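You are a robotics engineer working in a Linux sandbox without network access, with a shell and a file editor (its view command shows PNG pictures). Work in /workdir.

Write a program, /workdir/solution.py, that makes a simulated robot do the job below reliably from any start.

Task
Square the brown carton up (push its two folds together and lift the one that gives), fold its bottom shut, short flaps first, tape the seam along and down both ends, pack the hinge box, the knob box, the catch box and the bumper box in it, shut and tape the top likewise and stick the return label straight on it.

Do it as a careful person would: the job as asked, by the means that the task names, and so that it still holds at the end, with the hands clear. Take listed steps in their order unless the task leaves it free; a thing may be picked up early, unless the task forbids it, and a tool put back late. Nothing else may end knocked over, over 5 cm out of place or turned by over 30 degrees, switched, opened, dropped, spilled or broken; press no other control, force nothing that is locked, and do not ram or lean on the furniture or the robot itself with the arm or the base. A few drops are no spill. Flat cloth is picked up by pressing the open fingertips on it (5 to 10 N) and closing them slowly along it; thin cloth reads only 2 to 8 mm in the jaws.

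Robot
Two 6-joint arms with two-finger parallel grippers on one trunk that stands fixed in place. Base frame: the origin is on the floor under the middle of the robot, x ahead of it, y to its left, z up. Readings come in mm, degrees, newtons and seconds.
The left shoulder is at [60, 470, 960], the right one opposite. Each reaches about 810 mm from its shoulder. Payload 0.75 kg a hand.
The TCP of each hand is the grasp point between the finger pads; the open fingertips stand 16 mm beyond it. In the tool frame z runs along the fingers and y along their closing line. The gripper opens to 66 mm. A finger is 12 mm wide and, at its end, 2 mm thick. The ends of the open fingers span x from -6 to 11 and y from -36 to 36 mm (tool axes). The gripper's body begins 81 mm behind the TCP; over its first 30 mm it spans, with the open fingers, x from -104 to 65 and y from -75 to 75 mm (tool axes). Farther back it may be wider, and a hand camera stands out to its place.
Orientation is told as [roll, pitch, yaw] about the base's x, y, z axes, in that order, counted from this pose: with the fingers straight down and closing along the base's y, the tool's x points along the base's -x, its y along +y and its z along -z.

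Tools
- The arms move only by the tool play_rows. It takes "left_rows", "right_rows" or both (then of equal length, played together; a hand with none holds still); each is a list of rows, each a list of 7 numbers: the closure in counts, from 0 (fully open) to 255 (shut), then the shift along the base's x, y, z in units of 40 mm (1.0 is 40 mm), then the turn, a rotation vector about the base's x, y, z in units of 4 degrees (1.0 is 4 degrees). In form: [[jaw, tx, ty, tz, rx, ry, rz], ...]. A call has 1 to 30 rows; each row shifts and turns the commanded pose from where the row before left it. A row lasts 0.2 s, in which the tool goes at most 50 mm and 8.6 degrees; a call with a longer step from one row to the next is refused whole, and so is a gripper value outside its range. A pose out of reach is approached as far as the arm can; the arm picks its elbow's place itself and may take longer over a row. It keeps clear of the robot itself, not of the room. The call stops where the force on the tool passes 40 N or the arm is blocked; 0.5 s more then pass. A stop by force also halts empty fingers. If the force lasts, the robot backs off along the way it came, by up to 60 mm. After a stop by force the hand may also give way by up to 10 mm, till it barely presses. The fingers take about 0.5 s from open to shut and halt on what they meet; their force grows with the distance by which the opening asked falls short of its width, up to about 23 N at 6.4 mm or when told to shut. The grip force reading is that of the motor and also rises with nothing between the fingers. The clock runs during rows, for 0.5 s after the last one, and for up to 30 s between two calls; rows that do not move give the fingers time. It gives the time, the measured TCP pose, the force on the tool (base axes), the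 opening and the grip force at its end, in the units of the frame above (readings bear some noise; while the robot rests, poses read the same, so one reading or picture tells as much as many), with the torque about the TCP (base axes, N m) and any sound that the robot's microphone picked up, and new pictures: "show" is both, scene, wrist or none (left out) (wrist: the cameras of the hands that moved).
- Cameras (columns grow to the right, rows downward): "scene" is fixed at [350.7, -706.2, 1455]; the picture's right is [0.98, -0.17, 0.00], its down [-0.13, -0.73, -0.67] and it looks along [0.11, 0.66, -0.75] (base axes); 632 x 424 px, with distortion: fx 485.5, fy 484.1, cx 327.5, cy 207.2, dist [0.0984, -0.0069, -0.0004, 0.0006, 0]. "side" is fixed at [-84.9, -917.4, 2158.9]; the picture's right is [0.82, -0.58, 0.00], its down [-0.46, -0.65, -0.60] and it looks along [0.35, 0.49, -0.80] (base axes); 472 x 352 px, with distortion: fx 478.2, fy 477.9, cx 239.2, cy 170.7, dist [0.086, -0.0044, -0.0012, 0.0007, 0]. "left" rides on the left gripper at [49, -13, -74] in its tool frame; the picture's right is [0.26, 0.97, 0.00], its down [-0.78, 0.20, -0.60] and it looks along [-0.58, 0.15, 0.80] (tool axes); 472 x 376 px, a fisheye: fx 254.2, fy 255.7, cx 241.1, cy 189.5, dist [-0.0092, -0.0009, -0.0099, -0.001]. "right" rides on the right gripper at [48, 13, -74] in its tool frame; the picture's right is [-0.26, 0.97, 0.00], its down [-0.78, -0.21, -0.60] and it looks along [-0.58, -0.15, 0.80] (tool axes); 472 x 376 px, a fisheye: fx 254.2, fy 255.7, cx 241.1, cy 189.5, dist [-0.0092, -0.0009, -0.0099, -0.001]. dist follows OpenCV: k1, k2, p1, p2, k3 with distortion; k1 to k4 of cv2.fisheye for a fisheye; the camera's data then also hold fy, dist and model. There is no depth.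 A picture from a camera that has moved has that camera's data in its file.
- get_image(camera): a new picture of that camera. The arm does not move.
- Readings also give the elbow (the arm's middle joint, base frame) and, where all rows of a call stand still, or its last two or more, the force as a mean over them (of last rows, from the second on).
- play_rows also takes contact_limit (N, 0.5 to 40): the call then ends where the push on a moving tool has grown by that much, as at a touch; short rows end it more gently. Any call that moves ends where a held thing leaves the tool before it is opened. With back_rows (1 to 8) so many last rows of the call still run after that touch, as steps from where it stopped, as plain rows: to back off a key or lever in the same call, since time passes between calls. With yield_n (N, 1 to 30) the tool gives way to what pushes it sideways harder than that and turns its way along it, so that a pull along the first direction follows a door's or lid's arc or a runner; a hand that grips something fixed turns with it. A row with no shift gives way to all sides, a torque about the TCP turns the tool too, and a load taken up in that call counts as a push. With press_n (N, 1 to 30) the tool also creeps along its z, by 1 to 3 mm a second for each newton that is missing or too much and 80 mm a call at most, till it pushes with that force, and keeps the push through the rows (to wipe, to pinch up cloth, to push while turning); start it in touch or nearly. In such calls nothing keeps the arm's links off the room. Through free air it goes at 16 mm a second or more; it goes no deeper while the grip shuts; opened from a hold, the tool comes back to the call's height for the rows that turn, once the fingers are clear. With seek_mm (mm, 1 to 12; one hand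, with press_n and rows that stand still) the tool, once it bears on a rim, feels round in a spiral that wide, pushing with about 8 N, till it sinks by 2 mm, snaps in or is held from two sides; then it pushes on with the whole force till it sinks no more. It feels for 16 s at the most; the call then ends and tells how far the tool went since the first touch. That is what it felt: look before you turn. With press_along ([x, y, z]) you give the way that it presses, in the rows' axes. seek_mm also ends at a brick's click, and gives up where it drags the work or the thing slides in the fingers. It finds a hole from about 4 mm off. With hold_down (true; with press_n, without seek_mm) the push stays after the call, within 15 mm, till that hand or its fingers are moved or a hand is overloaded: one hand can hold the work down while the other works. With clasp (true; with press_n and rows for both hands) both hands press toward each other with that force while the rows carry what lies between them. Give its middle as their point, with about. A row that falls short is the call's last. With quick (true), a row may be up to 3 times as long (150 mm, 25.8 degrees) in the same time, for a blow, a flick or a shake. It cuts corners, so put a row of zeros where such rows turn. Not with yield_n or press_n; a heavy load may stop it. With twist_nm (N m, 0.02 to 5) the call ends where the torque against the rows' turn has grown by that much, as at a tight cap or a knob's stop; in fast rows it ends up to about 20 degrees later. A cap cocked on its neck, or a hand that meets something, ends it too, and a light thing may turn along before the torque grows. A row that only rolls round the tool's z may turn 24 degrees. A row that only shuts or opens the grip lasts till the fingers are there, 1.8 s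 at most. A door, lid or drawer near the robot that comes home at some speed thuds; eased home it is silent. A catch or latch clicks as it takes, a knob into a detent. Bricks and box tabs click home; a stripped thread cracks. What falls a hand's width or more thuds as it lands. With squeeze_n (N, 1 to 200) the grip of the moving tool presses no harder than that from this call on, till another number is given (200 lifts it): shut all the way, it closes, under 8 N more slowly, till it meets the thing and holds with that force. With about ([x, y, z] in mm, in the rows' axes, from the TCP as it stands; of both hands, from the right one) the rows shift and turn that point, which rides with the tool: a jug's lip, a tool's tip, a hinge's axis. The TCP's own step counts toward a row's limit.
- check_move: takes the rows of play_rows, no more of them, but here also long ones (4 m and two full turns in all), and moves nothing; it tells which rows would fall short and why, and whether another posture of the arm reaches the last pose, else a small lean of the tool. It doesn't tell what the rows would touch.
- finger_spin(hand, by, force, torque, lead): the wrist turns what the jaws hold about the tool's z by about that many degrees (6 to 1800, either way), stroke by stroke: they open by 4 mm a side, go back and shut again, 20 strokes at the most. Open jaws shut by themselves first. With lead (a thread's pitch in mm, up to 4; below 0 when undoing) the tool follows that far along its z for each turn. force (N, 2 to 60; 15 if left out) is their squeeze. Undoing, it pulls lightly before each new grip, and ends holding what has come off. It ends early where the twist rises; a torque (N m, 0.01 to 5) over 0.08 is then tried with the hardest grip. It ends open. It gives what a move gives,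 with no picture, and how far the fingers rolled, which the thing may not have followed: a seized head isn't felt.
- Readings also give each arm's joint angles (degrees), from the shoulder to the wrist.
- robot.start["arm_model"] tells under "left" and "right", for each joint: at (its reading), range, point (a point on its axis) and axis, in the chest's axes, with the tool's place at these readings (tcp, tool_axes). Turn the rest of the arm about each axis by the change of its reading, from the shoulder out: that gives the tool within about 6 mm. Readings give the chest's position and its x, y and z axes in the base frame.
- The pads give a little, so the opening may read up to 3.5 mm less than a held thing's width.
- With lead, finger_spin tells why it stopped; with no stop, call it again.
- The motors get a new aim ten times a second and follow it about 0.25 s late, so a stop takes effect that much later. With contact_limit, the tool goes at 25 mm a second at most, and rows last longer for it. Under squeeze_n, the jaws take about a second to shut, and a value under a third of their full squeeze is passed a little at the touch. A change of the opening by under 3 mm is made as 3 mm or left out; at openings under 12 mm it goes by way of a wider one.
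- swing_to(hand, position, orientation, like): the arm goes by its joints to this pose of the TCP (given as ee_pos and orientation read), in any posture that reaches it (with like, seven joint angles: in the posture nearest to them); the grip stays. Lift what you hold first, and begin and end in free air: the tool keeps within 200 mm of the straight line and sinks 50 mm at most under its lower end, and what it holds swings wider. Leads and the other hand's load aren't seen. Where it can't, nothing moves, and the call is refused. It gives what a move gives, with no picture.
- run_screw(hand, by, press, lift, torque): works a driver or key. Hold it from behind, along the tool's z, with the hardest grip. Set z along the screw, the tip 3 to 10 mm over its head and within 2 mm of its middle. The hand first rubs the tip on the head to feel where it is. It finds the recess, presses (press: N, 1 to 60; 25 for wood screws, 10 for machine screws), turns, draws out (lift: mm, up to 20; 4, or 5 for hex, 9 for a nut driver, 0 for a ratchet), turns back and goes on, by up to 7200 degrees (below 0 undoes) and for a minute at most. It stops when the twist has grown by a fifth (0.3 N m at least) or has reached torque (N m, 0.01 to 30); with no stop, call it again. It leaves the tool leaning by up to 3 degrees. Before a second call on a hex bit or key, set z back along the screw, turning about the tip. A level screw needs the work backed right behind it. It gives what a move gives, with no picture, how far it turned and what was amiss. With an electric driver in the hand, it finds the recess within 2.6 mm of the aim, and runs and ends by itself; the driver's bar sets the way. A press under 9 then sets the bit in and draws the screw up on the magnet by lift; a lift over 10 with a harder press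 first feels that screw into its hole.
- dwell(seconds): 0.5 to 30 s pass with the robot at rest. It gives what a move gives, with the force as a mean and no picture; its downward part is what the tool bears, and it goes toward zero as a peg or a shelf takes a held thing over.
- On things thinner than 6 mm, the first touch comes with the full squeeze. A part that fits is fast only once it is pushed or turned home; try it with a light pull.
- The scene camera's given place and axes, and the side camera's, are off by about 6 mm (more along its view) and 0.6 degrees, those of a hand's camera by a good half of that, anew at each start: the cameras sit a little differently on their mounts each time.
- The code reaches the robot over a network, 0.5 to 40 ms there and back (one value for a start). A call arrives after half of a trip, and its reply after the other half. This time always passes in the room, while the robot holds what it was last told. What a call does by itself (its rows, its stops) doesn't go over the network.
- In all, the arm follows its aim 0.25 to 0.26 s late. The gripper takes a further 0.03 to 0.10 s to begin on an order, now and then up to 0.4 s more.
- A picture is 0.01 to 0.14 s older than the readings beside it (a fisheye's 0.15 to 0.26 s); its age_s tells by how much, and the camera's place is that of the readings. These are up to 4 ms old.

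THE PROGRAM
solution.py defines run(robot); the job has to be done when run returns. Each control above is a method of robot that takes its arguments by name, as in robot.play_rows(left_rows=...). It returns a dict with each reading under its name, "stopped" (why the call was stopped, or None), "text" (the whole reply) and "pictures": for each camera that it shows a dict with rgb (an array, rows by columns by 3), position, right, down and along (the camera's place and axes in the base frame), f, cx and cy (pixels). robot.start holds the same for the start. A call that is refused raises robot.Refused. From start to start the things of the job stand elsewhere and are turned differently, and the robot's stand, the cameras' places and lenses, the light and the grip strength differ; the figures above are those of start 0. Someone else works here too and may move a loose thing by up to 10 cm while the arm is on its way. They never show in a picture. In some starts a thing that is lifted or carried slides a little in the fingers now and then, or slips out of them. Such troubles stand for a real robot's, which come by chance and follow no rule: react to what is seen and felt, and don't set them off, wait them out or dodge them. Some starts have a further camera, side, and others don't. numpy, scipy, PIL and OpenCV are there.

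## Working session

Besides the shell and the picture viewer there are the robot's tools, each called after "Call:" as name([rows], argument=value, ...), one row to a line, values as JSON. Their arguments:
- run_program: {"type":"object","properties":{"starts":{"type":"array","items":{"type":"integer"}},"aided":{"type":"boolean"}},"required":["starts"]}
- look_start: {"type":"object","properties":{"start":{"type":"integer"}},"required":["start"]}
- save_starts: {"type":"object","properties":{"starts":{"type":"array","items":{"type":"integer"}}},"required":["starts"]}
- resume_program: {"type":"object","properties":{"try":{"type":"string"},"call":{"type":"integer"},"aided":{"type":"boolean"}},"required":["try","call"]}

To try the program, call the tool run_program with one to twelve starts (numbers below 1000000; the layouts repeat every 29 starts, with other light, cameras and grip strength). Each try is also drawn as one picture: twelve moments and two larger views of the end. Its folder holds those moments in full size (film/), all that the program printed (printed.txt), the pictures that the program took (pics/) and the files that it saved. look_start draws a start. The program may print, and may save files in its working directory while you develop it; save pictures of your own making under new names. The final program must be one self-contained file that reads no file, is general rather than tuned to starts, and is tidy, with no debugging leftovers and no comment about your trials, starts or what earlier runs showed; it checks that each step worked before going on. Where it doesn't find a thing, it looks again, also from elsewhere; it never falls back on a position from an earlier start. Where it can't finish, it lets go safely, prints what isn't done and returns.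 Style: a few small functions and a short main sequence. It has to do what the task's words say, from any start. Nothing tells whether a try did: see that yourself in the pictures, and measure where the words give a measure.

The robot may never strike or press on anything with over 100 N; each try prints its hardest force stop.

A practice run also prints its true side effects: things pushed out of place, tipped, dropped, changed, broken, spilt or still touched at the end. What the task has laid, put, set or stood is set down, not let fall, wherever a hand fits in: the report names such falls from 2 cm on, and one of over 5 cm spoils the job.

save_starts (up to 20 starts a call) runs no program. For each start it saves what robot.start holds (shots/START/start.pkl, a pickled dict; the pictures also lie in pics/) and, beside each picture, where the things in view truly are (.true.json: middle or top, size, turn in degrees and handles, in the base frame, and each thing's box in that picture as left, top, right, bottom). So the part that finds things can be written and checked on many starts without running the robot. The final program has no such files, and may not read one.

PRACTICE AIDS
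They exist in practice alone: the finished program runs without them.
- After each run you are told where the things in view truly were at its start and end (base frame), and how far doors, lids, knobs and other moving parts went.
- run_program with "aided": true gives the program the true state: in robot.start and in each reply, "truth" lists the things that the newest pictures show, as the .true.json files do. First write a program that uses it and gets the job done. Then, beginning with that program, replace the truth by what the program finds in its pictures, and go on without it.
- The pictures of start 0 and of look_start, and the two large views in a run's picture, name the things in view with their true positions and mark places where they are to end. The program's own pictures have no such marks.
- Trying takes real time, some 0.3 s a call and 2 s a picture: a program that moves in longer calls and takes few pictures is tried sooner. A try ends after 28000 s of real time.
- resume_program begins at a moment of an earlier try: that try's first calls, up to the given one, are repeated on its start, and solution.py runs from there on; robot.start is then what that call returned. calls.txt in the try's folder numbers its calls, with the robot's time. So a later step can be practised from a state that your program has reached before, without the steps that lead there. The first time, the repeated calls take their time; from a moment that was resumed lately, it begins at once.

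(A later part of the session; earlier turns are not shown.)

Call:
run_program(starts=[0,1,2,3,4,5,6,7,8,9,10,11], aided=true)

```text
start 0: the program ran to its end; ended at 1110 s after 600 calls; force stops 0; side effects: none; picture: runs/111_start0/film.png
truly, at the start (base frame, mm): brown carton middle [426.0, -142.0, 742.0], turned -74.0 degrees; hinge box middle [485.0, 105.0, 755.0], turned 172.0 degrees; brown carton inside top [384.0, -154.0, 818.0], turned -74.0 degrees; knob box middle [460.0, 200.0, 760.0], turned -112.0 degrees; catch box middle [572.0, -20.0, 754.0], turned 88.0 degrees; bumper box middle [546.0, 325.0, 752.0], turned -33.0 degrees; return label middle [665.0, 201.0, 815.0], turned -70.0 degrees; brown carton left bottom flap middle [335.0, -132.0, 748.0], turned to 0.0 degrees (shut 90.0, open 0.0); brown carton front bottom flap middle [341.0, -167.0, 742.0], turned to 0.0 degrees (shut 90.0, open 0.0); brown carton left wall middle [417.0, -108.0, 748.0], turned to 2.0 degrees (shut 90.0, open 0.0); brown carton left top flap middle [498.0, -84.0, 748.0], turned to 0.0 degrees (shut 90.0, open 0.0); label feeder middle [689.0, 210.0, 777.0], turned -70.0 degrees; brown carton front top flap middle [512.0, -117.0, 742.0], turned to 0.0 degrees (shut 90.0, open 0.0); brown carton back bottom flap middle [383.0, -310.0, 751.0], turned to 0.0 degrees (shut 90.0, open 0.0); brown carton back wall middle [468.0, -286.0, 751.0], turned to 178.0 degrees (shut 90.0, open 0.0); brown carton right bottom flap middle [396.0, -343.0, 744.0], turned to -0.0 degrees (shut 90.0, open 0.0)
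truly, at the end (base frame, mm): brown carton middle [452.0, -32.0, 792.0], turned -50.0 degrees; knob box middle [423.0, -88.0, 766.0], turned -138.0 degrees; bumper box middle [473.0, -130.0, 759.0], turned 48.0 degrees; return label middle [665.0, 201.0, 815.0], turned -70.0 degrees; brown carton back top flap middle [361.0, -116.0, 866.0], turned to 53.3 degrees (shut 90.0, open 0.0); brown carton right top flap middle [441.0, -141.0, 840.0], turned to 88.9 degrees (shut 90.0, open 0.0); brown carton back wall middle [338.0, -136.0, 792.0], turned to 92.4 degrees (shut 90.0, open 0.0); brown carton right wall middle [466.0, -170.0, 792.0], turned to 87.6 degrees (shut 90.0, open 0.0); blue tape gun middle [576.0, -460.0, 769.0], turned 30.0 degrees; brown carton left top flap middle [348.0, -27.0, 840.0], turned to 88.7 degrees (shut 90.0, open 0.0); brown carton left wall middle [323.0, 2.0, 792.0], turned to 87.6 degrees (shut 90.0, open 0.0); brown carton front top flap middle [428.0, -52.0, 866.0], turned to 53.3 degrees (shut 90.0, open 0.0); brown carton right bottom flap middle [441.0, -141.0, 745.0], turned to 89.7 degrees (shut 90.0, open 0.0); label feeder middle [689.0, 210.0, 777.0], turned -70.0 degrees
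truly, parts that move: brown carton left bottom flap turns from 90 (shut) to 0 (open) degrees: 0 at the start, 0 to 159.4 on the way, 89.9 at the end; brown carton front bottom flap turns from 90 (shut) to 0 (open) degrees: 0 at the start, -0.4 to 90.7 on the way, 90.2 at the end; brown carton left wall turns from 90 (shut) to 0 (open) degrees: 2 at the start, 2 to 135 on the way, 87.6 at the end; brown carton left top flap turns from 90 (shut) to 0 (open) degrees: 0 at the start, 0 to 146.2 on the way, 88.7 at the end; brown carton front top flap turns from 90 (shut) to 0 (open) degrees: 0 at the start, -84.9 to 90.3 on the way, 53.3 at the end; brown carton back bottom flap turns from 90 (shut) to 0 (open) degrees: 0 at the start, -9.3 to 90.7 on the way, 90 at the end; brown carton back wall turns from 90 (shut) to 0 (open) degrees: 178 at the start, 45 to 178 on the way, 92.4 at the end; brown carton right bottom flap turns from 90 (shut) to 0 (open) degrees: -0 at the start, -0 to 159 on the way, 89.7 at the end
Trying again: the tape broke.
Trying again: the tape broke.
Gave up because the tape broke. Not done: shut and tape the top, stick the label on.

start 1: the program ran to its end; ended at 1037 s after 570 calls; force stops 0; side effects: return carton front top is still touched; picture: runs/111_start1/film.png
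truly, at the start (base frame, mm): brown carton middle [450.0, -135.0, 742.0], turned -90.0 degrees; hinge box middle [319.0, 89.0, 755.0], turned -163.0 degrees; brown carton inside top [405.0, -135.0, 818.0], turned -90.0 degrees; knob box middle [313.0, 219.0, 760.0], turned -121.0 degrees; catch box middle [469.0, 25.0, 754.0], turned 173.0 degrees; bumper box middle [478.0, 203.0, 752.0], turned 130.0 degrees; return label middle [570.0, 155.0, 815.0], turned -90.0 degrees; brown carton left bottom flap middle [365.0, -100.0, 748.0], turned to 0.0 degrees (shut 90.0, open 0.0); brown carton front bottom flap middle [361.0, -135.0, 742.0], turned to 0.0 degrees (shut 90.0, open 0.0); brown carton left wall middle [450.0, -100.0, 748.0], turned to 2.0 degrees (shut 90.0, open 0.0); brown carton back bottom flap middle [361.0, -285.0, 751.0], turned to 0.0 degrees (shut 90.0, open 0.0); brown carton right bottom flap middle [365.0, -320.0, 744.0], turned to -0.0 degrees (shut 90.0, open 0.0); brown carton back wall middle [450.0, -285.0, 751.0], turned to 178.0 degrees (shut 90.0, open 0.0); brown carton left top flap middle [535.0, -100.0, 748.0], turned to 0.0 degrees (shut 90.0, open 0.0); brown carton right wall middle [450.0, -320.0, 744.0], turned to 2.0 degrees (shut 90.0, open 0.0); brown carton front top flap middle [539.0, -135.0, 742.0], turned to 0.0 degrees (shut 90.0, open 0.0)
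truly, at the end (base frame, mm): brown carton middle [307.0, 287.0, 902.0], turned 38.0 degrees; catch box middle [301.0, 224.0, 936.0], turned -33.0 degrees; return label middle [360.0, 305.0, 938.0], turned -33.0 degrees; brown carton left top flap middle [352.0, 256.0, 1002.0], turned to 89.9 degrees (shut 90.0, open 0.0); brown carton front top flap middle [356.0, 305.0, 938.0], turned to 90.2 degrees (shut 90.0, open 0.0); brown carton left wall middle [318.0, 206.0, 1008.0], turned to 88.6 degrees (shut 90.0, open 0.0); brown carton back top flap middle [420.0, 265.0, 952.0], turned to 89.8 degrees (shut 90.0, open 0.0); brown carton left bottom flap middle [319.0, 184.0, 952.0], turned to 89.7 degrees (shut 90.0, open 0.0); brown carton front bottom flap middle [320.0, 228.0, 883.0], turned to 90.0 degrees (shut 90.0, open 0.0); brown carton back wall middle [433.0, 206.0, 934.0], turned to 91.4 degrees (shut 90.0, open 0.0); brown carton back bottom flap middle [384.0, 187.0, 898.0], turned to 89.9 degrees (shut 90.0, open 0.0); blue tape gun middle [475.0, -527.0, 769.0], turned 11.0 degrees; label feeder middle [596.0, 155.0, 777.0], turned -90.0 degrees
truly, parts that move: brown carton left bottom flap turns from 90 (shut) to 0 (open) degrees: 0 at the start, 0 to 158.3 on the way, 89.7 at the end; brown carton front bottom flap turns from 90 (shut) to 0 (open) degrees: 0 at the start, -0.2 to 90.9 on the way, 90 at the end; brown carton left wall turns from 90 (shut) to 0 (open) degrees: 2 at the start, 2 to 135 on the way, 88.6 at the end; brown carton back bottom flap turns from 90 (shut) to 0 (open) degrees: 0 at the start, -11.2 to 91 on the way, 89.9 at the end; brown carton right bottom flap turns from 90 (shut) to 0 (open) degrees: -0 at the start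, -1.2 to 159.2 on the way, 89.7 at the end; brown carton back wall turns from 90 (shut) to 0 (open) degrees: 178 at the start, 45 to 178 on the way, 91.4 at the end; brown carton left top flap turns from 90 (shut) to 0 (open) degrees: 0 at the start, 0 to 146.4 on the way, 89.9 at the end; brown carton right wall turns from 90 (shut) to 0 (open) degrees: 2 at the start, 2 to 135 on the way, 88.6 at the end
Trying again: a move was stopped: stopped in row 3 (left hand): the held thing left the tool; the commanded pose is now the measured one.
Trying again: a move was stopped: stopped in row 4 (right hand): the held thing left the tool; the commanded pose is now the measured one.
Gave up because the label is not seen straight on the carton. Not done: stick the label on.

start 2: the program ran to its end; ended at 1761 s after 735 calls; force stops 0; side effects: none; picture: runs/111_start2/film.png
truly, at the start (base frame, mm): hinge box middle [336.0, 65.0, 755.0], turned 13.0 degrees; brown carton inside top [358.0, -217.0, 818.0], turned -95.0 degrees; knob box middle [540.0, 119.0, 760.0], turned -12.0 degrees; catch box middle [494.0, -44.0, 754.0], turned 0.0 degrees; bumper box middle [374.0, -51.0, 752.0], turned -154.0 degrees; return label middle [647.0, 75.0, 815.0], turned -85.0 degrees; brown carton back top flap middle [477.0, -378.0, 751.0], turned to 0.0 degrees (shut 90.0, open 0.0); brown carton back wall middle [389.0, -370.0, 751.0], turned to 178.0 degrees (shut 90.0, open 0.0); brown carton back bottom flap middle [300.0, -362.0, 751.0], turned to 0.0 degrees (shut 90.0, open 0.0); brown carton front top flap middle [491.0, -229.0, 742.0], turned to 0.0 degrees (shut 90.0, open 0.0); brown carton left top flap middle [491.0, -194.0,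 748.0], turned to 0.0 degrees (shut 90.0, open 0.0); brown carton left wall middle [406.0, -186.0, 748.0], turned to 2.0 degrees (shut 90.0, open 0.0); brown carton front bottom flap middle [314.0, -212.0, 742.0], turned to 0.0 degrees (shut 90.0, open 0.0); brown carton left bottom flap middle [321.0, -178.0, 748.0], turned to 0.0 degrees (shut 90.0, open 0.0); blue tape gun middle [533.0, -604.0, 769.0], turned 3.0 degrees; leaflet middle [719.0, -226.0, 873.0], turned -87.0 degrees
truly, at the end (base frame, mm): brown carton middle [375.0, -77.0, 792.0], turned -54.0 degrees; knob box middle [344.0, -134.0, 766.0], turned 39.0 degrees; bumper box middle [398.0, -172.0, 759.0], turned -138.0 degrees; return label middle [647.0, 75.0, 815.0], turned -85.0 degrees; brown carton right top flap middle [358.0, -185.0, 840.0], turned to 88.6 degrees (shut 90.0, open 0.0); brown carton back top flap middle [280.0, -154.0, 866.0], turned to 53.3 degrees (shut 90.0, open 0.0); brown carton right wall middle [382.0, -215.0, 792.0], turned to 88.0 degrees (shut 90.0, open 0.0); brown carton back wall middle [255.0, -173.0, 793.0], turned to 92.0 degrees (shut 90.0, open 0.0); brown carton right bottom flap middle [358.0, -185.0, 746.0], turned to 89.7 degrees (shut 90.0, open 0.0); brown carton front top flap middle [402.0, -58.0, 862.0], turned to -59.4 degrees (shut 90.0, open 0.0); brown carton left top flap middle [272.0, -65.0, 840.0], turned to 88.4 degrees (shut 90.0, open 0.0); blue tape gun middle [534.0, -605.0, 769.0], turned 2.0 degrees; brown carton left wall middle [249.0, -35.0, 792.0], turned to 88.0 degrees (shut 90.0, open 0.0)
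truly, parts that move: brown carton back top flap turns from 90 (shut) to 0 (open) degrees: 0 at the start, -5.7 to 90.3 on the way, 53.3 at the end; brown carton back wall turns from 90 (shut) to 0 (open) degrees: 178 at the start, 45 to 178 on the way, 92 at the end; brown carton back bottom flap turns from 90 (shut) to 0 (open) degrees: 0 at the start, -11.6 to 90.7 on the way, 90 at the end; brown carton front top flap turns from 90 (shut) to 0 (open) degrees: 0 at the start, -100.2 to 11.5 on the way, -59.4 at the end; brown carton left top flap turns from 90 (shut) to 0 (open) degrees: 0 at the start, -0.1 to 146.3 on the way, 88.4 at the end; brown carton left wall turns from 90 (shut) to 0 (open) degrees: 2 at the start, 2 to 135.1 on the way, 88 at the end; brown carton front bottom flap turns from 90 (shut) to 0 (open) degrees: 0 at the start, -1.5 to 90.7 on the way, 90 at the end; brown carton left bottom flap turns from 90 (shut) to 0 (open) degrees: 0 at the start, 0 to 159.5 on the way, 89.8 at the end
Trying again: the flaps do not stay folded.
Trying again: the flaps do not stay folded.
Gave up because the flaps do not stay folded. Not done: shut and tape the top, stick the label on.

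start 3: the program ran to its end; ended at 1070 s after 582 calls; force stops 0; side effects: return carton front top is still touched; picture: runs/111_start3/film.png
truly, at the start (base frame, mm): brown carton middle [450.0, -135.0, 742.0], turned -90.0 degrees; hinge box middle [304.0, 26.0, 755.0], turned 94.0 degrees; brown carton inside top [405.0, -135.0, 818.0], turned -90.0 degrees; knob box middle [441.0, 60.0, 760.0], turned -18.0 degrees; catch box middle [573.0, 20.0, 754.0], turned 36.0 degrees; bumper box middle [307.0, 229.0, 752.0], turned 110.0 degrees; return label middle [570.0, 155.0, 815.0], turned -90.0 degrees; brown carton back bottom flap middle [361.0, -285.0, 751.0], turned to 0.0 degrees (shut 90.0, open 0.0); brown carton front bottom flap middle [361.0, -135.0, 742.0], turned to 0.0 degrees (shut 90.0, open 0.0); brown carton back wall middle [450.0, -285.0, 751.0], turned to 178.0 degrees (shut 90.0, open 0.0); brown carton left bottom flap middle [365.0, -100.0, 748.0], turned to 0.0 degrees (shut 90.0, open 0.0); brown carton left wall middle [450.0, -100.0, 748.0], turned to 2.0 degrees (shut 90.0, open 0.0); brown carton back top flap middle [539.0, -285.0, 751.0], turned to 0.0 degrees (shut 90.0, open 0.0); brown carton front top flap middle [539.0, -135.0, 742.0], turned to 0.0 degrees (shut 90.0, open 0.0); brown carton left top flap middle [535.0, -100.0, 748.0], turned to 0.0 degrees (shut 90.0, open 0.0); label feeder middle [596.0, 155.0, 777.0], turned -90.0 degrees
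truly, at the end (base frame, mm): brown carton middle [312.0, 287.0, 897.0], turned 36.0 degrees; brown carton inside top [358.0, 211.0, 891.0], turned 36.0 degrees; catch box middle [306.0, 225.0, 933.0], turned 146.0 degrees; return label middle [368.0, 305.0, 932.0], turned -33.0 degrees; brown carton left top flap middle [357.0, 257.0, 997.0], turned to 89.9 degrees (shut 90.0, open 0.0); brown carton left wall middle [323.0, 208.0, 1004.0], turned to 87.5 degrees (shut 90.0, open 0.0); brown carton front top flap middle [362.0, 305.0, 933.0], turned to 90.2 degrees (shut 90.0, open 0.0); brown carton back top flap middle [427.0, 265.0, 946.0], turned to 89.8 degrees (shut 90.0, open 0.0); brown carton left bottom flap middle [323.0, 186.0, 947.0], turned to 89.7 degrees (shut 90.0, open 0.0); brown carton front bottom flap middle [324.0, 227.0, 879.0], turned to 90.0 degrees (shut 90.0, open 0.0); brown carton back wall middle [439.0, 205.0, 928.0], turned to 92.5 degrees (shut 90.0, open 0.0); brown carton right top flap middle [428.0, 306.0, 878.0], turned to 89.9 degrees (shut 90.0, open 0.0); brown carton right wall middle [428.0, 284.0, 821.0], turned to 87.5 degrees (shut 90.0, open 0.0); blue tape gun middle [481.0, -526.0, 769.0], turned 9.0 degrees; label feeder middle [596.0, 155.0, 777.0], turned -90.0 degrees
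truly, parts that move: brown carton back bottom flap turns from 90 (shut) to 0 (open) degrees: 0 at the start, -10.9 to 90.7 on the way, 89.9 at the end; brown carton front bottom flap turns from 90 (shut) to 0 (open) degrees: 0 at the start, -1.5 to 90.7 on the way, 90 at the end; brown carton back wall turns from 90 (shut) to 0 (open) degrees: 178 at the start, 46.1 to 178 on the way, 92.5 at the end; brown carton left bottom flap turns from 90 (shut) to 0 (open) degrees: 0 at the start, 0 to 161.6 on the way, 89.7 at the end; brown carton left wall turns from 90 (shut) to 0 (open) degrees: 2 at the start, 2 to 133.9 on the way, 87.5 at the end; brown carton back top flap turns from 90 (shut) to 0 (open) degrees: 0 at the start, -1.5 to 90.4 on the way, 89.8 at the end; brown carton front top flap turns from 90 (shut) to 0 (open) degrees: 0 at the start, -90.2 to 90.4 on the way, 90.2 at the end; brown carton left top flap turns from 90 (shut) to 0 (open) degrees: 0 at the start, 0 to 146.3 on the way, 89.9 at the end
Gave up because the label is not seen straight on the carton. Not done: stick the label on.

start 4: the program ran to its end; ended at 1097 s after 581 calls; force stops 1, the hardest at 57 N; side effects: none; picture: runs/111_start4/film.png
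truly, at the start (base frame, mm): brown carton middle [422.0, -201.0, 742.0], turned -81.0 degrees; hinge box middle [344.0, 6.0, 755.0], turned -166.0 degrees; brown carton inside top [378.0, -208.0, 818.0], turned -81.0 degrees; knob box middle [459.0, 131.0, 760.0], turned -70.0 degrees; catch box middle [465.0, -20.0, 754.0], turned -64.0 degrees; bumper box middle [576.0, -27.0, 752.0], turned 15.0 degrees; return label middle [562.0, 148.0, 815.0], turned -88.0 degrees; brown carton back wall middle [446.0, -349.0, 751.0], turned to 178.0 degrees (shut 90.0, open 0.0); brown carton back bottom flap middle [358.0, -363.0, 751.0], turned to 0.0 degrees (shut 90.0, open 0.0); brown carton left wall middle [416.0, -166.0, 748.0], turned to 2.0 degrees (shut 90.0, open 0.0); brown carton back top flap middle [533.0, -335.0, 751.0], turned to 0.0 degrees (shut 90.0, open 0.0); brown carton right wall middle [451.0, -384.0, 744.0], turned to 2.0 degrees (shut 90.0, open 0.0); brown carton front bottom flap middle [334.0, -215.0, 742.0], turned to 0.0 degrees (shut 90.0, open 0.0); brown carton left bottom flap middle [332.0, -179.0, 748.0], turned to 0.0 degrees (shut 90.0, open 0.0); brown carton front top flap middle [510.0, -187.0, 742.0], turned to 0.0 degrees (shut 90.0, open 0.0); brown carton right bottom flap middle [367.0, -397.0, 744.0], turned to -0.0 degrees (shut 90.0, open 0.0)
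truly, at the end (base frame, mm): brown carton middle [430.0, -30.0, 792.0], turned -49.0 degrees; knob box middle [403.0, -87.0, 766.0], turned 43.0 degrees; return label middle [562.0, 148.0, 815.0], turned -88.0 degrees; blue tape gun middle [342.0, -399.0, 767.0], turned 17.0 degrees; brown carton back top flap middle [341.0, -115.0, 866.0], turned to 53.3 degrees (shut 90.0, open 0.0); brown carton right top flap middle [422.0, -139.0, 839.0], turned to 89.6 degrees (shut 90.0, open 0.0); brown carton right wall middle [448.0, -167.0, 792.0], turned to 88.3 degrees (shut 90.0, open 0.0); brown carton back wall middle [318.0, -135.0, 792.0], turned to 91.7 degrees (shut 90.0, open 0.0); brown carton left top flap middle [326.0, -27.0, 840.0], turned to 88.8 degrees (shut 90.0, open 0.0); brown carton front top flap middle [407.0, -51.0, 866.0], turned to 53.3 degrees (shut 90.0, open 0.0); brown carton left wall middle [300.0, 1.0, 792.0], turned to 88.3 degrees (shut 90.0, open 0.0); brown carton right bottom flap middle [422.0, -139.0, 745.0], turned to 89.8 degrees (shut 90.0, open 0.0); label feeder middle [588.0, 149.0, 777.0], turned -88.0 degrees
truly, parts that move: brown carton back wall turns from 90 (shut) to 0 (open) degrees: 178 at the start, 45 to 178 on the way, 91.7 at the end; brown carton back bottom flap turns from 90 (shut) to 0 (open) degrees: 0 at the start, -11.6 to 90.9 on the way, 90.2 at the end; brown carton left wall turns from 90 (shut) to 0 (open) degrees: 2 at the start, 2 to 135 on the way, 88.3 at the end; brown carton back top flap turns from 90 (shut) to 0 (open) degrees: 0 at the start, -3.1 to 90.4 on the way, 53.3 at the end; brown carton right wall turns from 90 (shut) to 0 (open) degrees: 2 at the start, 2 to 135 on the way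, 88.3 at the end; brown carton front bottom flap turns from 90 (shut) to 0 (open) degrees: 0 at the start, -0.6 to 90.7 on the way, 90.1 at the end; brown carton left bottom flap turns from 90 (shut) to 0 (open) degrees: 0 at the start, 0 to 160.2 on the way, 89.9 at the end; brown carton front top flap turns from 90 (shut) to 0 (open) degrees: 0 at the start, -86.5 to 90.4 on the way, 53.3 at the end
Trying again: a move was stopped: stopped in row 4 (left hand): the held thing left the tool; the commanded pose is now the measured one.
Trying again: a move was stopped: stopped in row 4 (left hand): the force on the tool passed its limit at 57 N (the readings are from after the stop); the commanded pose is now the measured one.
Trying again: a move was stopped: stopped in row 9 (right hand): the held thing left the tool; the commanded pose is now the measured one.
Trying again: a thing is no longer to be found.
Gave up because a thing is no longer to be found. Not done: shut and tape the top, stick the label on.

start 5: the program ran to its end; ended at 691 s after 371 calls; force stops 0; side effects: return gun on the floor; picture: runs/111_start5/film.png
truly, at the start (base frame, mm): brown carton middle [434.0, -287.0, 742.0], turned -83.0 degrees; hinge box middle [326.0, -13.0, 755.0], turned 159.0 degrees; brown carton inside top [390.0, -292.0, 818.0], turned -83.0 degrees; knob box middle [405.0, 160.0, 760.0], turned 106.0 degrees; catch box middle [443.0, -32.0, 754.0], turned 75.0 degrees; bumper box middle [586.0, -101.0, 752.0], turned 124.0 degrees; return label middle [535.0, 50.0, 815.0], turned -90.0 degrees; brown carton left wall middle [430.0, -252.0, 748.0], turned to 2.0 degrees (shut 90.0, open 0.0); brown carton back wall middle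 [452.0, -435.0, 751.0], turned to 178.0 degrees (shut 90.0, open 0.0); brown carton front bottom flap middle [346.0, -297.0, 742.0], turned to 0.0 degrees (shut 90.0, open 0.0); brown carton left bottom flap middle [346.0, -261.0, 748.0], turned to 0.0 degrees (shut 90.0, open 0.0); brown carton back bottom flap middle [363.0, -446.0, 751.0], turned to 0.0 degrees (shut 90.0, open 0.0); label feeder middle [561.0, 50.0, 777.0], turned -90.0 degrees; brown carton left top flap middle [515.0, -242.0, 748.0], turned to 0.0 degrees (shut 90.0, open 0.0); brown carton front top flap middle [522.0, -276.0, 742.0], turned to 0.0 degrees (shut 90.0, open 0.0); brown carton back top flap middle [540.0, -425.0, 751.0], turned to 0.0 degrees (shut 90.0, open 0.0)
truly, at the end (base frame, mm): brown carton middle [272.0, -37.0, 866.0], turned -99.0 degrees; hinge box middle [400.0, 239.0, 755.0], turned -90.0 degrees; knob box middle [319.0, 251.0, 760.0], turned -88.0 degrees; catch box middle [486.0, 245.0, 754.0], turned 90.0 degrees; bumper box middle [306.0, 176.0, 752.0], turned -87.0 degrees; return label middle [536.0, 50.0, 815.0], turned -90.0 degrees; brown carton right wall middle [332.0, -161.0, 866.0], turned to 88.1 degrees (shut 90.0, open 0.0); brown carton right bottom flap middle [338.0, -124.0, 908.0], turned to 97.8 degrees (shut 90.0, open 0.0); brown carton left wall middle [365.0, 60.0, 866.0], turned to 88.1 degrees (shut 90.0, open 0.0); brown carton left bottom flap middle [358.0, 23.0, 909.0], turned to 96.9 degrees (shut 90.0, open 0.0); brown carton right top flap middle [331.0, -161.0, 782.0], turned to 0.0 degrees (shut 90.0, open 0.0); brown carton left top flap middle [365.0, 60.0, 782.0], turned to -0.0 degrees (shut 90.0, open 0.0); brown carton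 back bottom flap middle [397.0, -60.0, 944.0], turned to 45.1 degrees (shut 90.0, open 0.0); brown carton front bottom flap middle [302.0, -41.0, 941.0], turned to 50.6 degrees (shut 90.0, open 0.0); brown carton back wall middle [424.0, -64.0, 866.0], turned to 91.9 degrees (shut 90.0, open 0.0); brown carton back top flap middle [423.0, -64.0, 778.0], turned to 0.4 degrees (shut 90.0, open 0.0)
truly, parts that move: brown carton left wall turns from 90 (shut) to 0 (open) degrees: 2 at the start, 2 to 135 on the way, 88.1 at the end; brown carton back wall turns from 90 (shut) to 0 (open) degrees: 178 at the start, 45 to 178 on the way, 91.9 at the end; brown carton front bottom flap turns from 90 (shut) to 0 (open) degrees: 0 at the start, -1.5 to 90.8 on the way, 50.6 at the end; brown carton left bottom flap turns from 90 (shut) to 0 (open) degrees: 0 at the start, 0 to 160.4 on the way, 96.9 at the end; brown carton back bottom flap turns from 90 (shut) to 0 (open) degrees: 0 at the start, -10.2 to 90.9 on the way, 45.1 at the end; brown carton left top flap turns from 90 (shut) to 0 (open) degrees: 0 at the start, 0 to 0 on the way, -0 at the end; brown carton front top flap turns from 90 (shut) to 0 (open) degrees: 0 at the start, 0 to 5 on the way, 0.8 at the end; brown carton back top flap turns from 90 (shut) to 0 (open) degrees: 0 at the start, -2.6 to 2.1 on the way, 0.4 at the end
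Trying again: the roller does not get over the carton's edge.
Trying again: a move was stopped: stopped in row 24 (right hand): the arm was blocked; the commanded pose is now the measured one.
Gave up because a thing is no longer to be found. Not done: shut and tape the bottom, turn it over, pack the boxes, shut and tape the top, stick the label on.

start 6: the program ran to its end; ended at 889 s after 468 calls; force stops 1, the hardest at 47 N; side effects: none; picture: runs/111_start6/film.png
truly, at the start (base frame, mm): brown carton middle [493.0, -78.0, 742.0], turned -79.0 degrees; hinge box middle [391.0, 192.0, 755.0], turned 93.0 degrees; brown carton inside top [450.0, -86.0, 818.0], turned -79.0 degrees; knob box middle [530.0, 343.0, 760.0], turned -116.0 degrees; catch box middle [477.0, 127.0, 754.0], turned 36.0 degrees; bumper box middle [597.0, 144.0, 752.0], turned -108.0 degrees; return label middle [637.0, 261.0, 815.0], turned -75.0 degrees; brown carton front bottom flap middle [406.0, -94.0, 742.0], turned to 0.0 degrees (shut 90.0, open 0.0); brown carton left bottom flap middle [404.0, -59.0, 748.0], turned to 0.0 degrees (shut 90.0, open 0.0); brown carton back bottom flap middle [434.0, -242.0, 751.0], turned to 0.0 degrees (shut 90.0, open 0.0); label feeder middle [663.0, 268.0, 777.0], turned -75.0 degrees; brown carton right bottom flap middle [444.0, -275.0, 744.0], turned to -0.0 degrees (shut 90.0, open 0.0); brown carton left wall middle [487.0, -43.0, 748.0], turned to 2.0 degrees (shut 90.0, open 0.0); brown carton back wall middle [521.0, -225.0, 751.0], turned to 178.0 degrees (shut 90.0, open 0.0); brown carton right wall middle [528.0, -260.0, 744.0], turned to 2.0 degrees (shut 90.0, open 0.0); brown carton left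 top flap middle [570.0, -28.0, 748.0], turned to 0.0 degrees (shut 90.0, open 0.0)
truly, at the end (base frame, mm): brown carton middle [498.0, 2.0, 792.0], turned -47.0 degrees; brown carton inside top [442.0, -51.0, 748.0], turned -47.0 degrees; knob box middle [515.0, -75.0, 773.0], turned 43.0 degrees; return label middle [637.0, 261.0, 815.0], turned -75.0 degrees; brown carton back top flap middle [391.0, -108.0, 881.0], turned to 0.4 degrees (shut 90.0, open 0.0); brown carton right top flap middle [495.0, -109.0, 850.0], turned to 73.1 degrees (shut 90.0, open 0.0); brown carton left top flap middle [395.0, 2.0, 840.0], turned to 88.1 degrees (shut 90.0, open 0.0); brown carton back wall middle [391.0, -108.0, 792.0], turned to 92.6 degrees (shut 90.0, open 0.0); brown carton left wall middle [368.0, 28.0, 792.0], turned to 87.4 degrees (shut 90.0, open 0.0); brown carton front top flap middle [497.0, 1.0, 881.0], turned to 2.6 degrees (shut 90.0, open 0.0); blue tape gun middle [598.0, -466.0, 769.0], turned 37.0 degrees; brown carton right wall middle [521.0, -135.0, 792.0], turned to 87.4 degrees (shut 90.0, open 0.0); label feeder middle [663.0, 268.0, 777.0], turned -75.0 degrees; brown carton right bottom flap middle [494.0, -108.0, 745.0], turned to 89.7 degrees (shut 90.0, open 0.0)
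truly, parts that move: brown carton front bottom flap turns from 90 (shut) to 0 (open) degrees: 0 at the start, -0.1 to 90.6 on the way, 90.2 at the end; brown carton left bottom flap turns from 90 (shut) to 0 (open) degrees: 0 at the start, 0 to 160.2 on the way, 89.7 at the end; brown carton back bottom flap turns from 90 (shut) to 0 (open) degrees: 0 at the start, -11.6 to 90.6 on the way, 90.1 at the end; brown carton right bottom flap turns from 90 (shut) to 0 (open) degrees: -0 at the start, -0.6 to 161.7 on the way, 89.7 at the end; brown carton left wall turns from 90 (shut) to 0 (open) degrees: 2 at the start, 2 to 135 on the way, 87.4 at the end; brown carton back wall turns from 90 (shut) to 0 (open) degrees: 178 at the start, 45 to 178 on the way, 92.6 at the end; brown carton right wall turns from 90 (shut) to 0 (open) degrees: 2 at the start, 2 to 135 on the way, 87.4 at the end; brown carton left top flap turns from 90 (shut) to 0 (open) degrees: 0 at the start, -1.4 to 146.3 on the way, 88.1 at the end
Trying again: a move was stopped: stopped in row 11 (right hand): the force on the tool passed its limit at 47 N (the readings are from after the stop); the commanded pose is now the measured one.
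Trying again: a move was stopped: stopped in row 16 (left hand): the arm was blocked; the commanded pose is now the measured one.
Gave up because a move was stopped: stopped in row 16 (left hand): the arm was blocked; the commanded pose is now the measured one. Not done: shut and tape the top, stick the label on.

start 7: the program ran to its end; ended at 1050 s after 564 calls; force stops 0; side effects: return carton front top is still touched; picture: runs/111_start7/film.png
truly, at the start (base frame, mm): hinge box middle [379.0, 216.0, 755.0], turned -174.0 degrees; brown carton inside top [354.0, -181.0, 818.0], turned -93.0 degrees; knob box middle [398.0, 9.0, 760.0], turned -101.0 degrees; catch box middle [492.0, 56.0, 754.0], turned -119.0 degrees; bumper box middle [324.0, 121.0, 752.0], turned 67.0 degrees; return label middle [618.0, 77.0, 815.0], turned -91.0 degrees; brown carton left bottom flap middle [316.0, -144.0, 748.0], turned to 0.0 degrees (shut 90.0, open 0.0); brown carton front bottom flap middle [310.0, -179.0, 742.0], turned to 0.0 degrees (shut 90.0, open 0.0); brown carton left wall middle [401.0, -148.0, 748.0], turned to 2.0 degrees (shut 90.0, open 0.0); brown carton back bottom flap middle [303.0, -329.0, 751.0], turned to 0.0 degrees (shut 90.0, open 0.0); brown carton left top flap middle [486.0, -153.0, 748.0], turned to 0.0 degrees (shut 90.0, open 0.0); brown carton back wall middle [391.0, -333.0, 751.0], turned to 178.0 degrees (shut 90.0, open 0.0); brown carton front top flap middle [488.0, -188.0, 742.0], turned to 0.0 degrees (shut 90.0, open 0.0); brown carton right bottom flap middle [305.0, -364.0, 744.0], turned to -0.0 degrees (shut 90.0, open 0.0); brown carton right wall middle [390.0, -368.0, 744.0], turned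 to 2.0 degrees (shut 90.0, open 0.0); brown carton back top flap middle [480.0, -338.0, 751.0], turned to 0.0 degrees (shut 90.0, open 0.0)
truly, at the end (base frame, mm): brown carton middle [322.0, 282.0, 898.0], turned 33.0 degrees; brown carton inside top [367.0, 205.0, 895.0], turned 33.0 degrees; bumper box middle [386.0, 265.0, 817.0], turned 146.0 degrees; return label middle [377.0, 300.0, 935.0], turned -34.0 degrees; brown carton left top flap middle [364.0, 254.0, 1000.0], turned to 89.9 degrees (shut 90.0, open 0.0); brown carton left wall middle [329.0, 205.0, 1006.0], turned to 87.5 degrees (shut 90.0, open 0.0); brown carton front top flap middle [371.0, 300.0, 935.0], turned to 90.2 degrees (shut 90.0, open 0.0); brown carton back top flap middle [435.0, 259.0, 951.0], turned to 89.8 degrees (shut 90.0, open 0.0); brown carton left bottom flap middle [330.0, 182.0, 950.0], turned to 89.7 degrees (shut 90.0, open 0.0); brown carton front bottom flap middle [334.0, 222.0, 882.0], turned to 90.0 degrees (shut 90.0, open 0.0); brown carton back wall middle [447.0, 199.0, 934.0], turned to 92.5 degrees (shut 90.0, open 0.0); brown carton right top flap middle [439.0, 299.0, 882.0], turned to 89.9 degrees (shut 90.0, open 0.0); brown carton back bottom flap middle [398.0, 181.0, 897.0], turned to 89.9 degrees (shut 90.0, open 0.0); brown carton right wall middle [440.0, 276.0, 826.0], turned to 87.5 degrees (shut 90.0, open 0.0); blue tape gun middle [591.0, -588.0, 769.0], turned 7.0 degrees
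truly, parts that move: brown carton left bottom flap turns from 90 (shut) to 0 (open) degrees: 0 at the start, 0 to 159.9 on the way, 89.7 at the end; brown carton front bottom flap turns from 90 (shut) to 0 (open) degrees: 0 at the start, -0.1 to 90.7 on the way, 90 at the end; brown carton left wall turns from 90 (shut) to 0 (open) degrees: 2 at the start, 2 to 135 on the way, 87.5 at the end; brown carton back bottom flap turns from 90 (shut) to 0 (open) degrees: 0 at the start, -11.2 to 90.7 on the way, 89.9 at the end; brown carton left top flap turns from 90 (shut) to 0 (open) degrees: 0 at the start, 0 to 147 on the way, 89.9 at the end; brown carton back wall turns from 90 (shut) to 0 (open) degrees: 178 at the start, 45 to 178 on the way, 92.5 at the end; brown carton front top flap turns from 90 (shut) to 0 (open) degrees: 0 at the start, -90.9 to 90.3 on the way, 90.2 at the end; brown carton right bottom flap turns from 90 (shut) to 0 (open) degrees: -0 at the start, -2.1 to 161.2 on the way, 89.7 at the end
Gave up because a move was stopped: stopped in row 5 (left hand): the arm was blocked (hand on something outside); the commanded pose is now the measured one. Not done: stick the label on.

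start 8: the program ran to its end; ended at 1131 s after 597 calls; force stops 0; side effects: none; picture: runs/111_start8/film.png
truly, at the start (base frame, mm): brown carton middle [374.0, -151.0, 742.0], turned -65.0 degrees; hinge box middle [313.0, 222.0, 755.0], turned -168.0 degrees; brown carton inside top [334.0, -169.0, 818.0], turned -65.0 degrees; knob box middle [487.0, 284.0, 760.0], turned -27.0 degrees; catch box middle [561.0, -43.0, 754.0], turned 134.0 degrees; bumper box middle [510.0, 140.0, 752.0], turned -95.0 degrees; return label middle [633.0, 124.0, 815.0], turned -98.0 degrees; brown carton left wall middle [360.0, -119.0, 748.0], turned to 2.0 degrees (shut 90.0, open 0.0); brown carton left bottom flap middle [283.0, -154.0, 748.0], turned to 0.0 degrees (shut 90.0, open 0.0); brown carton front bottom flap middle [294.0, -188.0, 742.0], turned to 0.0 degrees (shut 90.0, open 0.0); brown carton left top flap middle [437.0, -84.0, 748.0], turned to 0.0 degrees (shut 90.0, open 0.0); brown carton front top flap middle [455.0, -114.0, 742.0], turned to 0.0 degrees (shut 90.0, open 0.0); brown carton back wall middle [437.0, -287.0, 751.0], turned to 178.0 degrees (shut 90.0, open 0.0); brown carton back bottom flap middle [356.0, -324.0, 751.0], turned to 0.0 degrees (shut 90.0, open 0.0); brown carton back top flap middle [518.0, -250.0, 751.0], turned to 0.0 degrees (shut 90.0, open 0.0); brown carton right wall middle [451.0, -319.0, 744.0], turned to 2.0 degrees (shut 90.0, open 0.0)
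truly, at the end (base frame, mm): brown carton middle [431.0, -28.0, 792.0], turned -50.0 degrees; knob box middle [404.0, -88.0, 766.0], turned 42.0 degrees; bumper box middle [458.0, -123.0, 759.0], turned -135.0 degrees; return label middle [633.0, 124.0, 815.0], turned -98.0 degrees; brown carton back top flap middle [341.0, -112.0, 866.0], turned to 53.3 degrees (shut 90.0, open 0.0); brown carton right top flap middle [421.0, -137.0, 839.0], turned to 89.8 degrees (shut 90.0, open 0.0); brown carton right wall middle [446.0, -165.0, 792.0], turned to 87.6 degrees (shut 90.0, open 0.0); brown carton back wall middle [317.0, -132.0, 792.0], turned to 92.4 degrees (shut 90.0, open 0.0); blue tape gun middle [553.0, -522.0, 769.0], turned 21.0 degrees; brown carton left top flap middle [327.0, -23.0, 840.0], turned to 88.7 degrees (shut 90.0, open 0.0); brown carton left wall middle [301.0, 5.0, 792.0], turned to 87.6 degrees (shut 90.0, open 0.0); brown carton front top flap middle [407.0, -48.0, 866.0], turned to 53.3 degrees (shut 90.0, open 0.0); brown carton right bottom flap middle [421.0, -137.0, 745.0], turned to 89.7 degrees (shut 90.0, open 0.0); label feeder middle [659.0, 120.0, 777.0], turned -98.0 degrees
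truly, parts that move: brown carton left wall turns from 90 (shut) to 0 (open) degrees: 2 at the start, 2 to 135.1 on the way, 87.6 at the end; brown carton left bottom flap turns from 90 (shut) to 0 (open) degrees: 0 at the start, 0 to 157.8 on the way, 89.9 at the end; brown carton front bottom flap turns from 90 (shut) to 0 (open) degrees: 0 at the start, -0.1 to 91 on the way, 90.1 at the end; brown carton left top flap turns from 90 (shut) to 0 (open) degrees: 0 at the start, 0 to 146.3 on the way, 88.7 at the end; brown carton front top flap turns from 90 (shut) to 0 (open) degrees: 0 at the start, -84.8 to 90.3 on the way, 53.3 at the end; brown carton back wall turns from 90 (shut) to 0 (open) degrees: 178 at the start, 45 to 178 on the way, 92.4 at the end; brown carton back bottom flap turns from 90 (shut) to 0 (open) degrees: 0 at the start, -9.2 to 91 on the way, 90.2 at the end; brown carton back top flap turns from 90 (shut) to 0 (open) degrees: 0 at the start, -1.5 to 90.4 on the way, 53.3 at the end
Trying again: the tape broke.
Trying again: the tape broke.
Gave up because the tape broke. Not done: shut and tape the top, stick the label on.

start 9: the program ran to its end; ended at 1123 s after 608 calls; force stops 0; side effects: none; picture: runs/111_start9/film.png
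truly, at the start (base frame, mm): hinge box middle [611.0, -68.0, 755.0], turned 145.0 degrees; brown carton inside top [405.0, -253.0, 818.0], turned -114.0 degrees; knob box middle [355.0, -51.0, 760.0], turned -116.0 degrees; catch box middle [462.0, 58.0, 754.0], turned 1.0 degrees; bumper box middle [452.0, -29.0, 752.0], turned 103.0 degrees; return label middle [623.0, 65.0, 815.0], turned -73.0 degrees; brown carton back bottom flap middle [303.0, -372.0, 751.0], turned to 0.0 degrees (shut 90.0, open 0.0); brown carton front bottom flap middle [364.0, -235.0, 742.0], turned to 0.0 degrees (shut 90.0, open 0.0); brown carton right bottom flap middle [293.0, -405.0, 744.0], turned to -0.0 degrees (shut 90.0, open 0.0); brown carton back wall middle [385.0, -408.0, 751.0], turned to 178.0 degrees (shut 90.0, open 0.0); brown carton left bottom flap middle [382.0, -204.0, 748.0], turned to 0.0 degrees (shut 90.0, open 0.0); brown carton right wall middle [370.0, -440.0, 744.0], turned to 2.0 degrees (shut 90.0, open 0.0); brown carton left wall middle [460.0, -239.0, 748.0], turned to 2.0 degrees (shut 90.0, open 0.0); brown carton back top flap middle [466.0, -444.0, 751.0], turned to 0.0 degrees (shut 90.0, open 0.0); brown carton right top flap middle [448.0, -474.0, 744.0], turned to -0.0 degrees (shut 90.0, open 0.0); brown carton front top flap middle [526.0, -307.0, 742.0], turned to 0.0 degrees (shut 90.0, open 0.0)
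truly, at the end (base frame, mm): brown carton middle [407.0, -96.0, 792.0], turned -47.0 degrees; return label middle [371.0, -126.0, 845.0], turned -135.0 degrees; brown carton right top flap middle [402.0, -205.0, 839.0], turned to 90.1 degrees (shut 90.0, open 0.0); brown carton back top flap middle [326.0, -178.0, 843.0], turned to 89.9 degrees (shut 90.0, open 0.0); brown carton right wall middle [429.0, -232.0, 792.0], turned to 88.1 degrees (shut 90.0, open 0.0); brown carton back wall middle [298.0, -205.0, 792.0], turned to 91.9 degrees (shut 90.0, open 0.0); brown carton front top flap middle [379.0, -122.0, 843.0], turned to 90.3 degrees (shut 90.0, open 0.0); brown carton left top flap middle [303.0, -96.0, 839.0], turned to 90.0 degrees (shut 90.0, open 0.0); brown carton left wall middle [276.0, -69.0, 792.0], turned to 88.1 degrees (shut 90.0, open 0.0); blue tape gun middle [509.0, -673.0, 769.0], turned 11.0 degrees
truly, parts that move: brown carton back bottom flap turns from 90 (shut) to 0 (open) degrees: 0 at the start, -11.7 to 90.7 on the way, 90 at the end; brown carton front bottom flap turns from 90 (shut) to 0 (open) degrees: 0 at the start, -0.1 to 90.6 on the way, 90 at the end; brown carton right bottom flap turns from 90 (shut) to 0 (open) degrees: -0 at the start, -1.1 to 161 on the way, 89.7 at the end; brown carton back wall turns from 90 (shut) to 0 (open) degrees: 178 at the start, 45 to 178 on the way, 91.9 at the end; brown carton left bottom flap turns from 90 (shut) to 0 (open) degrees: 0 at the start, 0 to 158.6 on the way, 89.7 at the end; brown carton right wall turns from 90 (shut) to 0 (open) degrees: 2 at the start, 2 to 135 on the way, 88.1 at the end; brown carton left wall turns from 90 (shut) to 0 (open) degrees: 2 at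 the start, 2 to 135 on the way, 88.1 at the end; brown carton back top flap turns from 90 (shut) to 0 (open) degrees: 0 at the start, -2.2 to 90.4 on the way, 89.9 at the end
The carton is packed, taped and labelled.

start 10: the program ran to its end; ended at 654 s after 349 calls; force stops 0; side effects: none; picture: runs/111_start10/film.png
truly, at the start (base frame, mm): brown carton middle [469.0, -246.0, 742.0], turned -76.0 degrees; hinge box middle [306.0, 23.0, 755.0], turned -85.0 degrees; brown carton inside top [426.0, -256.0, 818.0], turned -76.0 degrees; knob box middle [341.0, 195.0, 760.0], turned 67.0 degrees; catch box middle [407.0, 23.0, 754.0], turned -140.0 degrees; bumper box middle [451.0, -78.0, 752.0], turned 165.0 degrees; return label middle [520.0, 148.0, 815.0], turned -111.0 degrees; brown carton back bottom flap middle [418.0, -412.0, 751.0], turned to 0.0 degrees (shut 90.0, open 0.0); brown carton back wall middle [505.0, -391.0, 751.0], turned to 178.0 degrees (shut 90.0, open 0.0); brown carton front bottom flap middle [383.0, -266.0, 742.0], turned to 0.0 degrees (shut 90.0, open 0.0); brown carton back top flap middle [591.0, -370.0, 751.0], turned to 0.0 degrees (shut 90.0, open 0.0); brown carton left bottom flap middle [379.0, -231.0, 748.0], turned to 0.0 degrees (shut 90.0, open 0.0); brown carton left wall middle [461.0, -211.0, 748.0], turned to 2.0 degrees (shut 90.0, open 0.0); brown carton front top flap middle [556.0, -225.0, 742.0], turned to 0.0 degrees (shut 90.0, open 0.0); brown carton left top flap middle [544.0, -191.0, 748.0], turned to 0.0 degrees (shut 90.0, open 0.0); blue tape gun middle [495.0, -673.0, 769.0], turned 20.0 degrees
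truly, at the end (base frame, mm): brown carton middle [330.0, -87.0, 866.0], turned -41.0 degrees; hinge box middle [420.0, 258.0, 755.0], turned -180.0 degrees; brown carton inside top [381.0, -29.0, 911.0], turned -41.0 degrees; knob box middle [341.0, 195.0, 760.0], turned 67.0 degrees; catch box middle [573.0, 245.0, 754.0], turned -90.0 degrees; bumper box middle [290.0, 260.0, 752.0], turned 90.0 degrees; return label middle [520.0, 148.0, 815.0], turned -111.0 degrees; brown carton left wall middle [299.0, 43.0, 866.0], turned to 87.4 degrees (shut 90.0, open 0.0); brown carton left bottom flap middle [326.0, 17.0, 908.0], turned to 97.2 degrees (shut 90.0, open 0.0); brown carton back wall middle [436.0, 25.0, 866.0], turned to 92.6 degrees (shut 90.0, open 0.0); brown carton back bottom flap middle [411.0, -4.0, 917.0], turned to 90.5 degrees (shut 90.0, open 0.0); brown carton right bottom flap middle [440.0, -78.0, 909.0], turned to 96.7 degrees (shut 90.0, open 0.0); brown carton front bottom flap middle [355.0, -58.0, 917.0], turned to 90.4 degrees (shut 90.0, open 0.0); brown carton right wall middle [468.0, -104.0, 866.0], turned to 87.4 degrees (shut 90.0, open 0.0); brown carton left top flap middle [299.0, 43.0, 782.0], turned to 0.0 degrees (shut 90.0, open 0.0); label feeder middle [544.0, 139.0, 777.0], turned -111.0 degrees
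truly, parts that move: brown carton back bottom flap turns from 90 (shut) to 0 (open) degrees: 0 at the start, -11 to 90.6 on the way, 90.5 at the end; brown carton back wall turns from 90 (shut) to 0 (open) degrees: 178 at the start, 47 to 178 on the way, 92.6 at the end; brown carton front bottom flap turns from 90 (shut) to 0 (open) degrees: 0 at the start, -1.5 to 90.6 on the way, 90.4 at the end; brown carton back top flap turns from 90 (shut) to 0 (open) degrees: 0 at the start, -0.2 to 5.4 on the way, 3.1 at the end; brown carton left bottom flap turns from 90 (shut) to 0 (open) degrees: 0 at the start, 0 to 160.5 on the way, 97.2 at the end; brown carton left wall turns from 90 (shut) to 0 (open) degrees: 2 at the start, 2 to 133 on the way, 87.4 at the end; brown carton front top flap turns from 90 (shut) to 0 (open) degrees: 0 at the start, 0 to 2.8 on the way, 0.3 at the end; brown carton left top flap turns from 90 (shut) to 0 (open) degrees: 0 at the start, 0 to 0 on the way, 0 at the end
Trying again: the carton is not square.
Trying again: a move was stopped: out of reach.
Trying again: a move was stopped: out of reach.
Gave up because a move was stopped: out of reach. Not done: shut and tape the bottom, turn it over, pack the boxes, shut and tape the top, stick the label on.

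start 11: the program ran to its end; ended at 1251 s after 669 calls; force stops 0; side effects: return carton front top is still touched; picture: runs/111_start11/film.png
truly, at the start (base frame, mm): brown carton middle [511.0, -177.0, 742.0], turned -96.0 degrees; hinge box middle [353.0, 87.0, 755.0], turned -10.0 degrees; brown carton inside top [466.0, -172.0, 818.0], turned -96.0 degrees; knob box middle [451.0, 185.0, 760.0], turned 151.0 degrees; catch box middle [472.0, 20.0, 754.0], turned -93.0 degrees; bumper box middle [323.0, -9.0, 752.0], turned 85.0 degrees; return label middle [581.0, 141.0, 815.0], turned -68.0 degrees; brown carton front bottom flap middle [422.0, -167.0, 742.0], turned to 0.0 degrees (shut 90.0, open 0.0); brown carton back bottom flap middle [405.0, -316.0, 751.0], turned to 0.0 degrees (shut 90.0, open 0.0); brown carton left bottom flap middle [430.0, -132.0, 748.0], turned to 0.0 degrees (shut 90.0, open 0.0); brown carton right bottom flap middle [405.0, -351.0, 744.0], turned to -0.0 degrees (shut 90.0, open 0.0); brown carton back wall middle [494.0, -326.0, 751.0], turned to 178.0 degrees (shut 90.0, open 0.0); brown carton left wall middle [515.0, -142.0, 748.0], turned to 2.0 degrees (shut 90.0, open 0.0); brown carton right wall middle [490.0, -361.0, 744.0], turned to 2.0 degrees (shut 90.0, open 0.0); label feeder middle [605.0, 151.0, 777.0], turned -68.0 degrees; brown carton left top flap middle [599.0, -151.0, 748.0], turned to 0.0 degrees (shut 90.0, open 0.0)
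truly, at the end (base frame, mm): brown carton middle [309.0, 292.0, 899.0], turned 37.0 degrees; brown carton inside top [354.0, 216.0, 892.0], turned 37.0 degrees; catch box middle [303.0, 229.0, 933.0], turned -33.0 degrees; return label middle [368.0, 309.0, 933.0], turned -34.0 degrees; brown carton left top flap middle [353.0, 261.0, 999.0], turned to 89.9 degrees (shut 90.0, open 0.0); brown carton left wall middle [319.0, 211.0, 1004.0], turned to 87.6 degrees (shut 90.0, open 0.0); brown carton front top flap middle [358.0, 309.0, 935.0], turned to 90.2 degrees (shut 90.0, open 0.0); brown carton back top flap middle [423.0, 269.0, 948.0], turned to 89.9 degrees (shut 90.0, open 0.0); brown carton left bottom flap middle [319.0, 190.0, 947.0], turned to 89.7 degrees (shut 90.0, open 0.0); brown carton back wall middle [435.0, 209.0, 929.0], turned to 92.4 degrees (shut 90.0, open 0.0); brown carton front bottom flap middle [321.0, 233.0, 880.0], turned to 90.0 degrees (shut 90.0, open 0.0); brown carton right top flap middle [425.0, 311.0, 880.0], turned to 89.9 degrees (shut 90.0, open 0.0); brown carton back bottom flap middle [386.0, 192.0, 892.0], turned to 89.9 degrees (shut 90.0, open 0.0); brown carton right wall middle [425.0, 290.0, 823.0], turned to 87.6 degrees (shut 90.0, open 0.0); blue tape gun middle [500.0, -577.0, 769.0], turned 2.0 degrees; label feeder middle [605.0, 151.0, 777.0], turned -68.0 degrees
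truly, parts that move: brown carton front bottom flap turns from 90 (shut) to 0 (open) degrees: 0 at the start, -0.3 to 90.8 on the way, 90 at the end; brown carton back bottom flap turns from 90 (shut) to 0 (open) degrees: 0 at the start, -11.4 to 90.8 on the way, 89.9 at the end; brown carton left bottom flap turns from 90 (shut) to 0 (open) degrees: 0 at the start, 0 to 159.6 on the way, 89.7 at the end; brown carton right bottom flap turns from 90 (shut) to 0 (open) degrees: -0 at the start, -1.2 to 159.3 on the way, 89.7 at the end; brown carton back wall turns from 90 (shut) to 0 (open) degrees: 178 at the start, 45 to 178 on the way, 92.4 at the end; brown carton left wall turns from 90 (shut) to 0 (open) degrees: 2 at the start, 2 to 135 on the way, 87.6 at the end; brown carton right wall turns from 90 (shut) to 0 (open) degrees: 2 at the start, 2 to 135 on the way, 87.6 at the end; brown carton left top flap turns from 90 (shut) to 0 (open) degrees: 0 at the start, 0 to 146.3 on the way, 89.9 at the end
Trying again: the tape gun is not seen in the fingers.
Trying again: the tape gun is not seen in the fingers.
Gave up because the label is not seen straight on the carton. Not done: stick the label on.
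```

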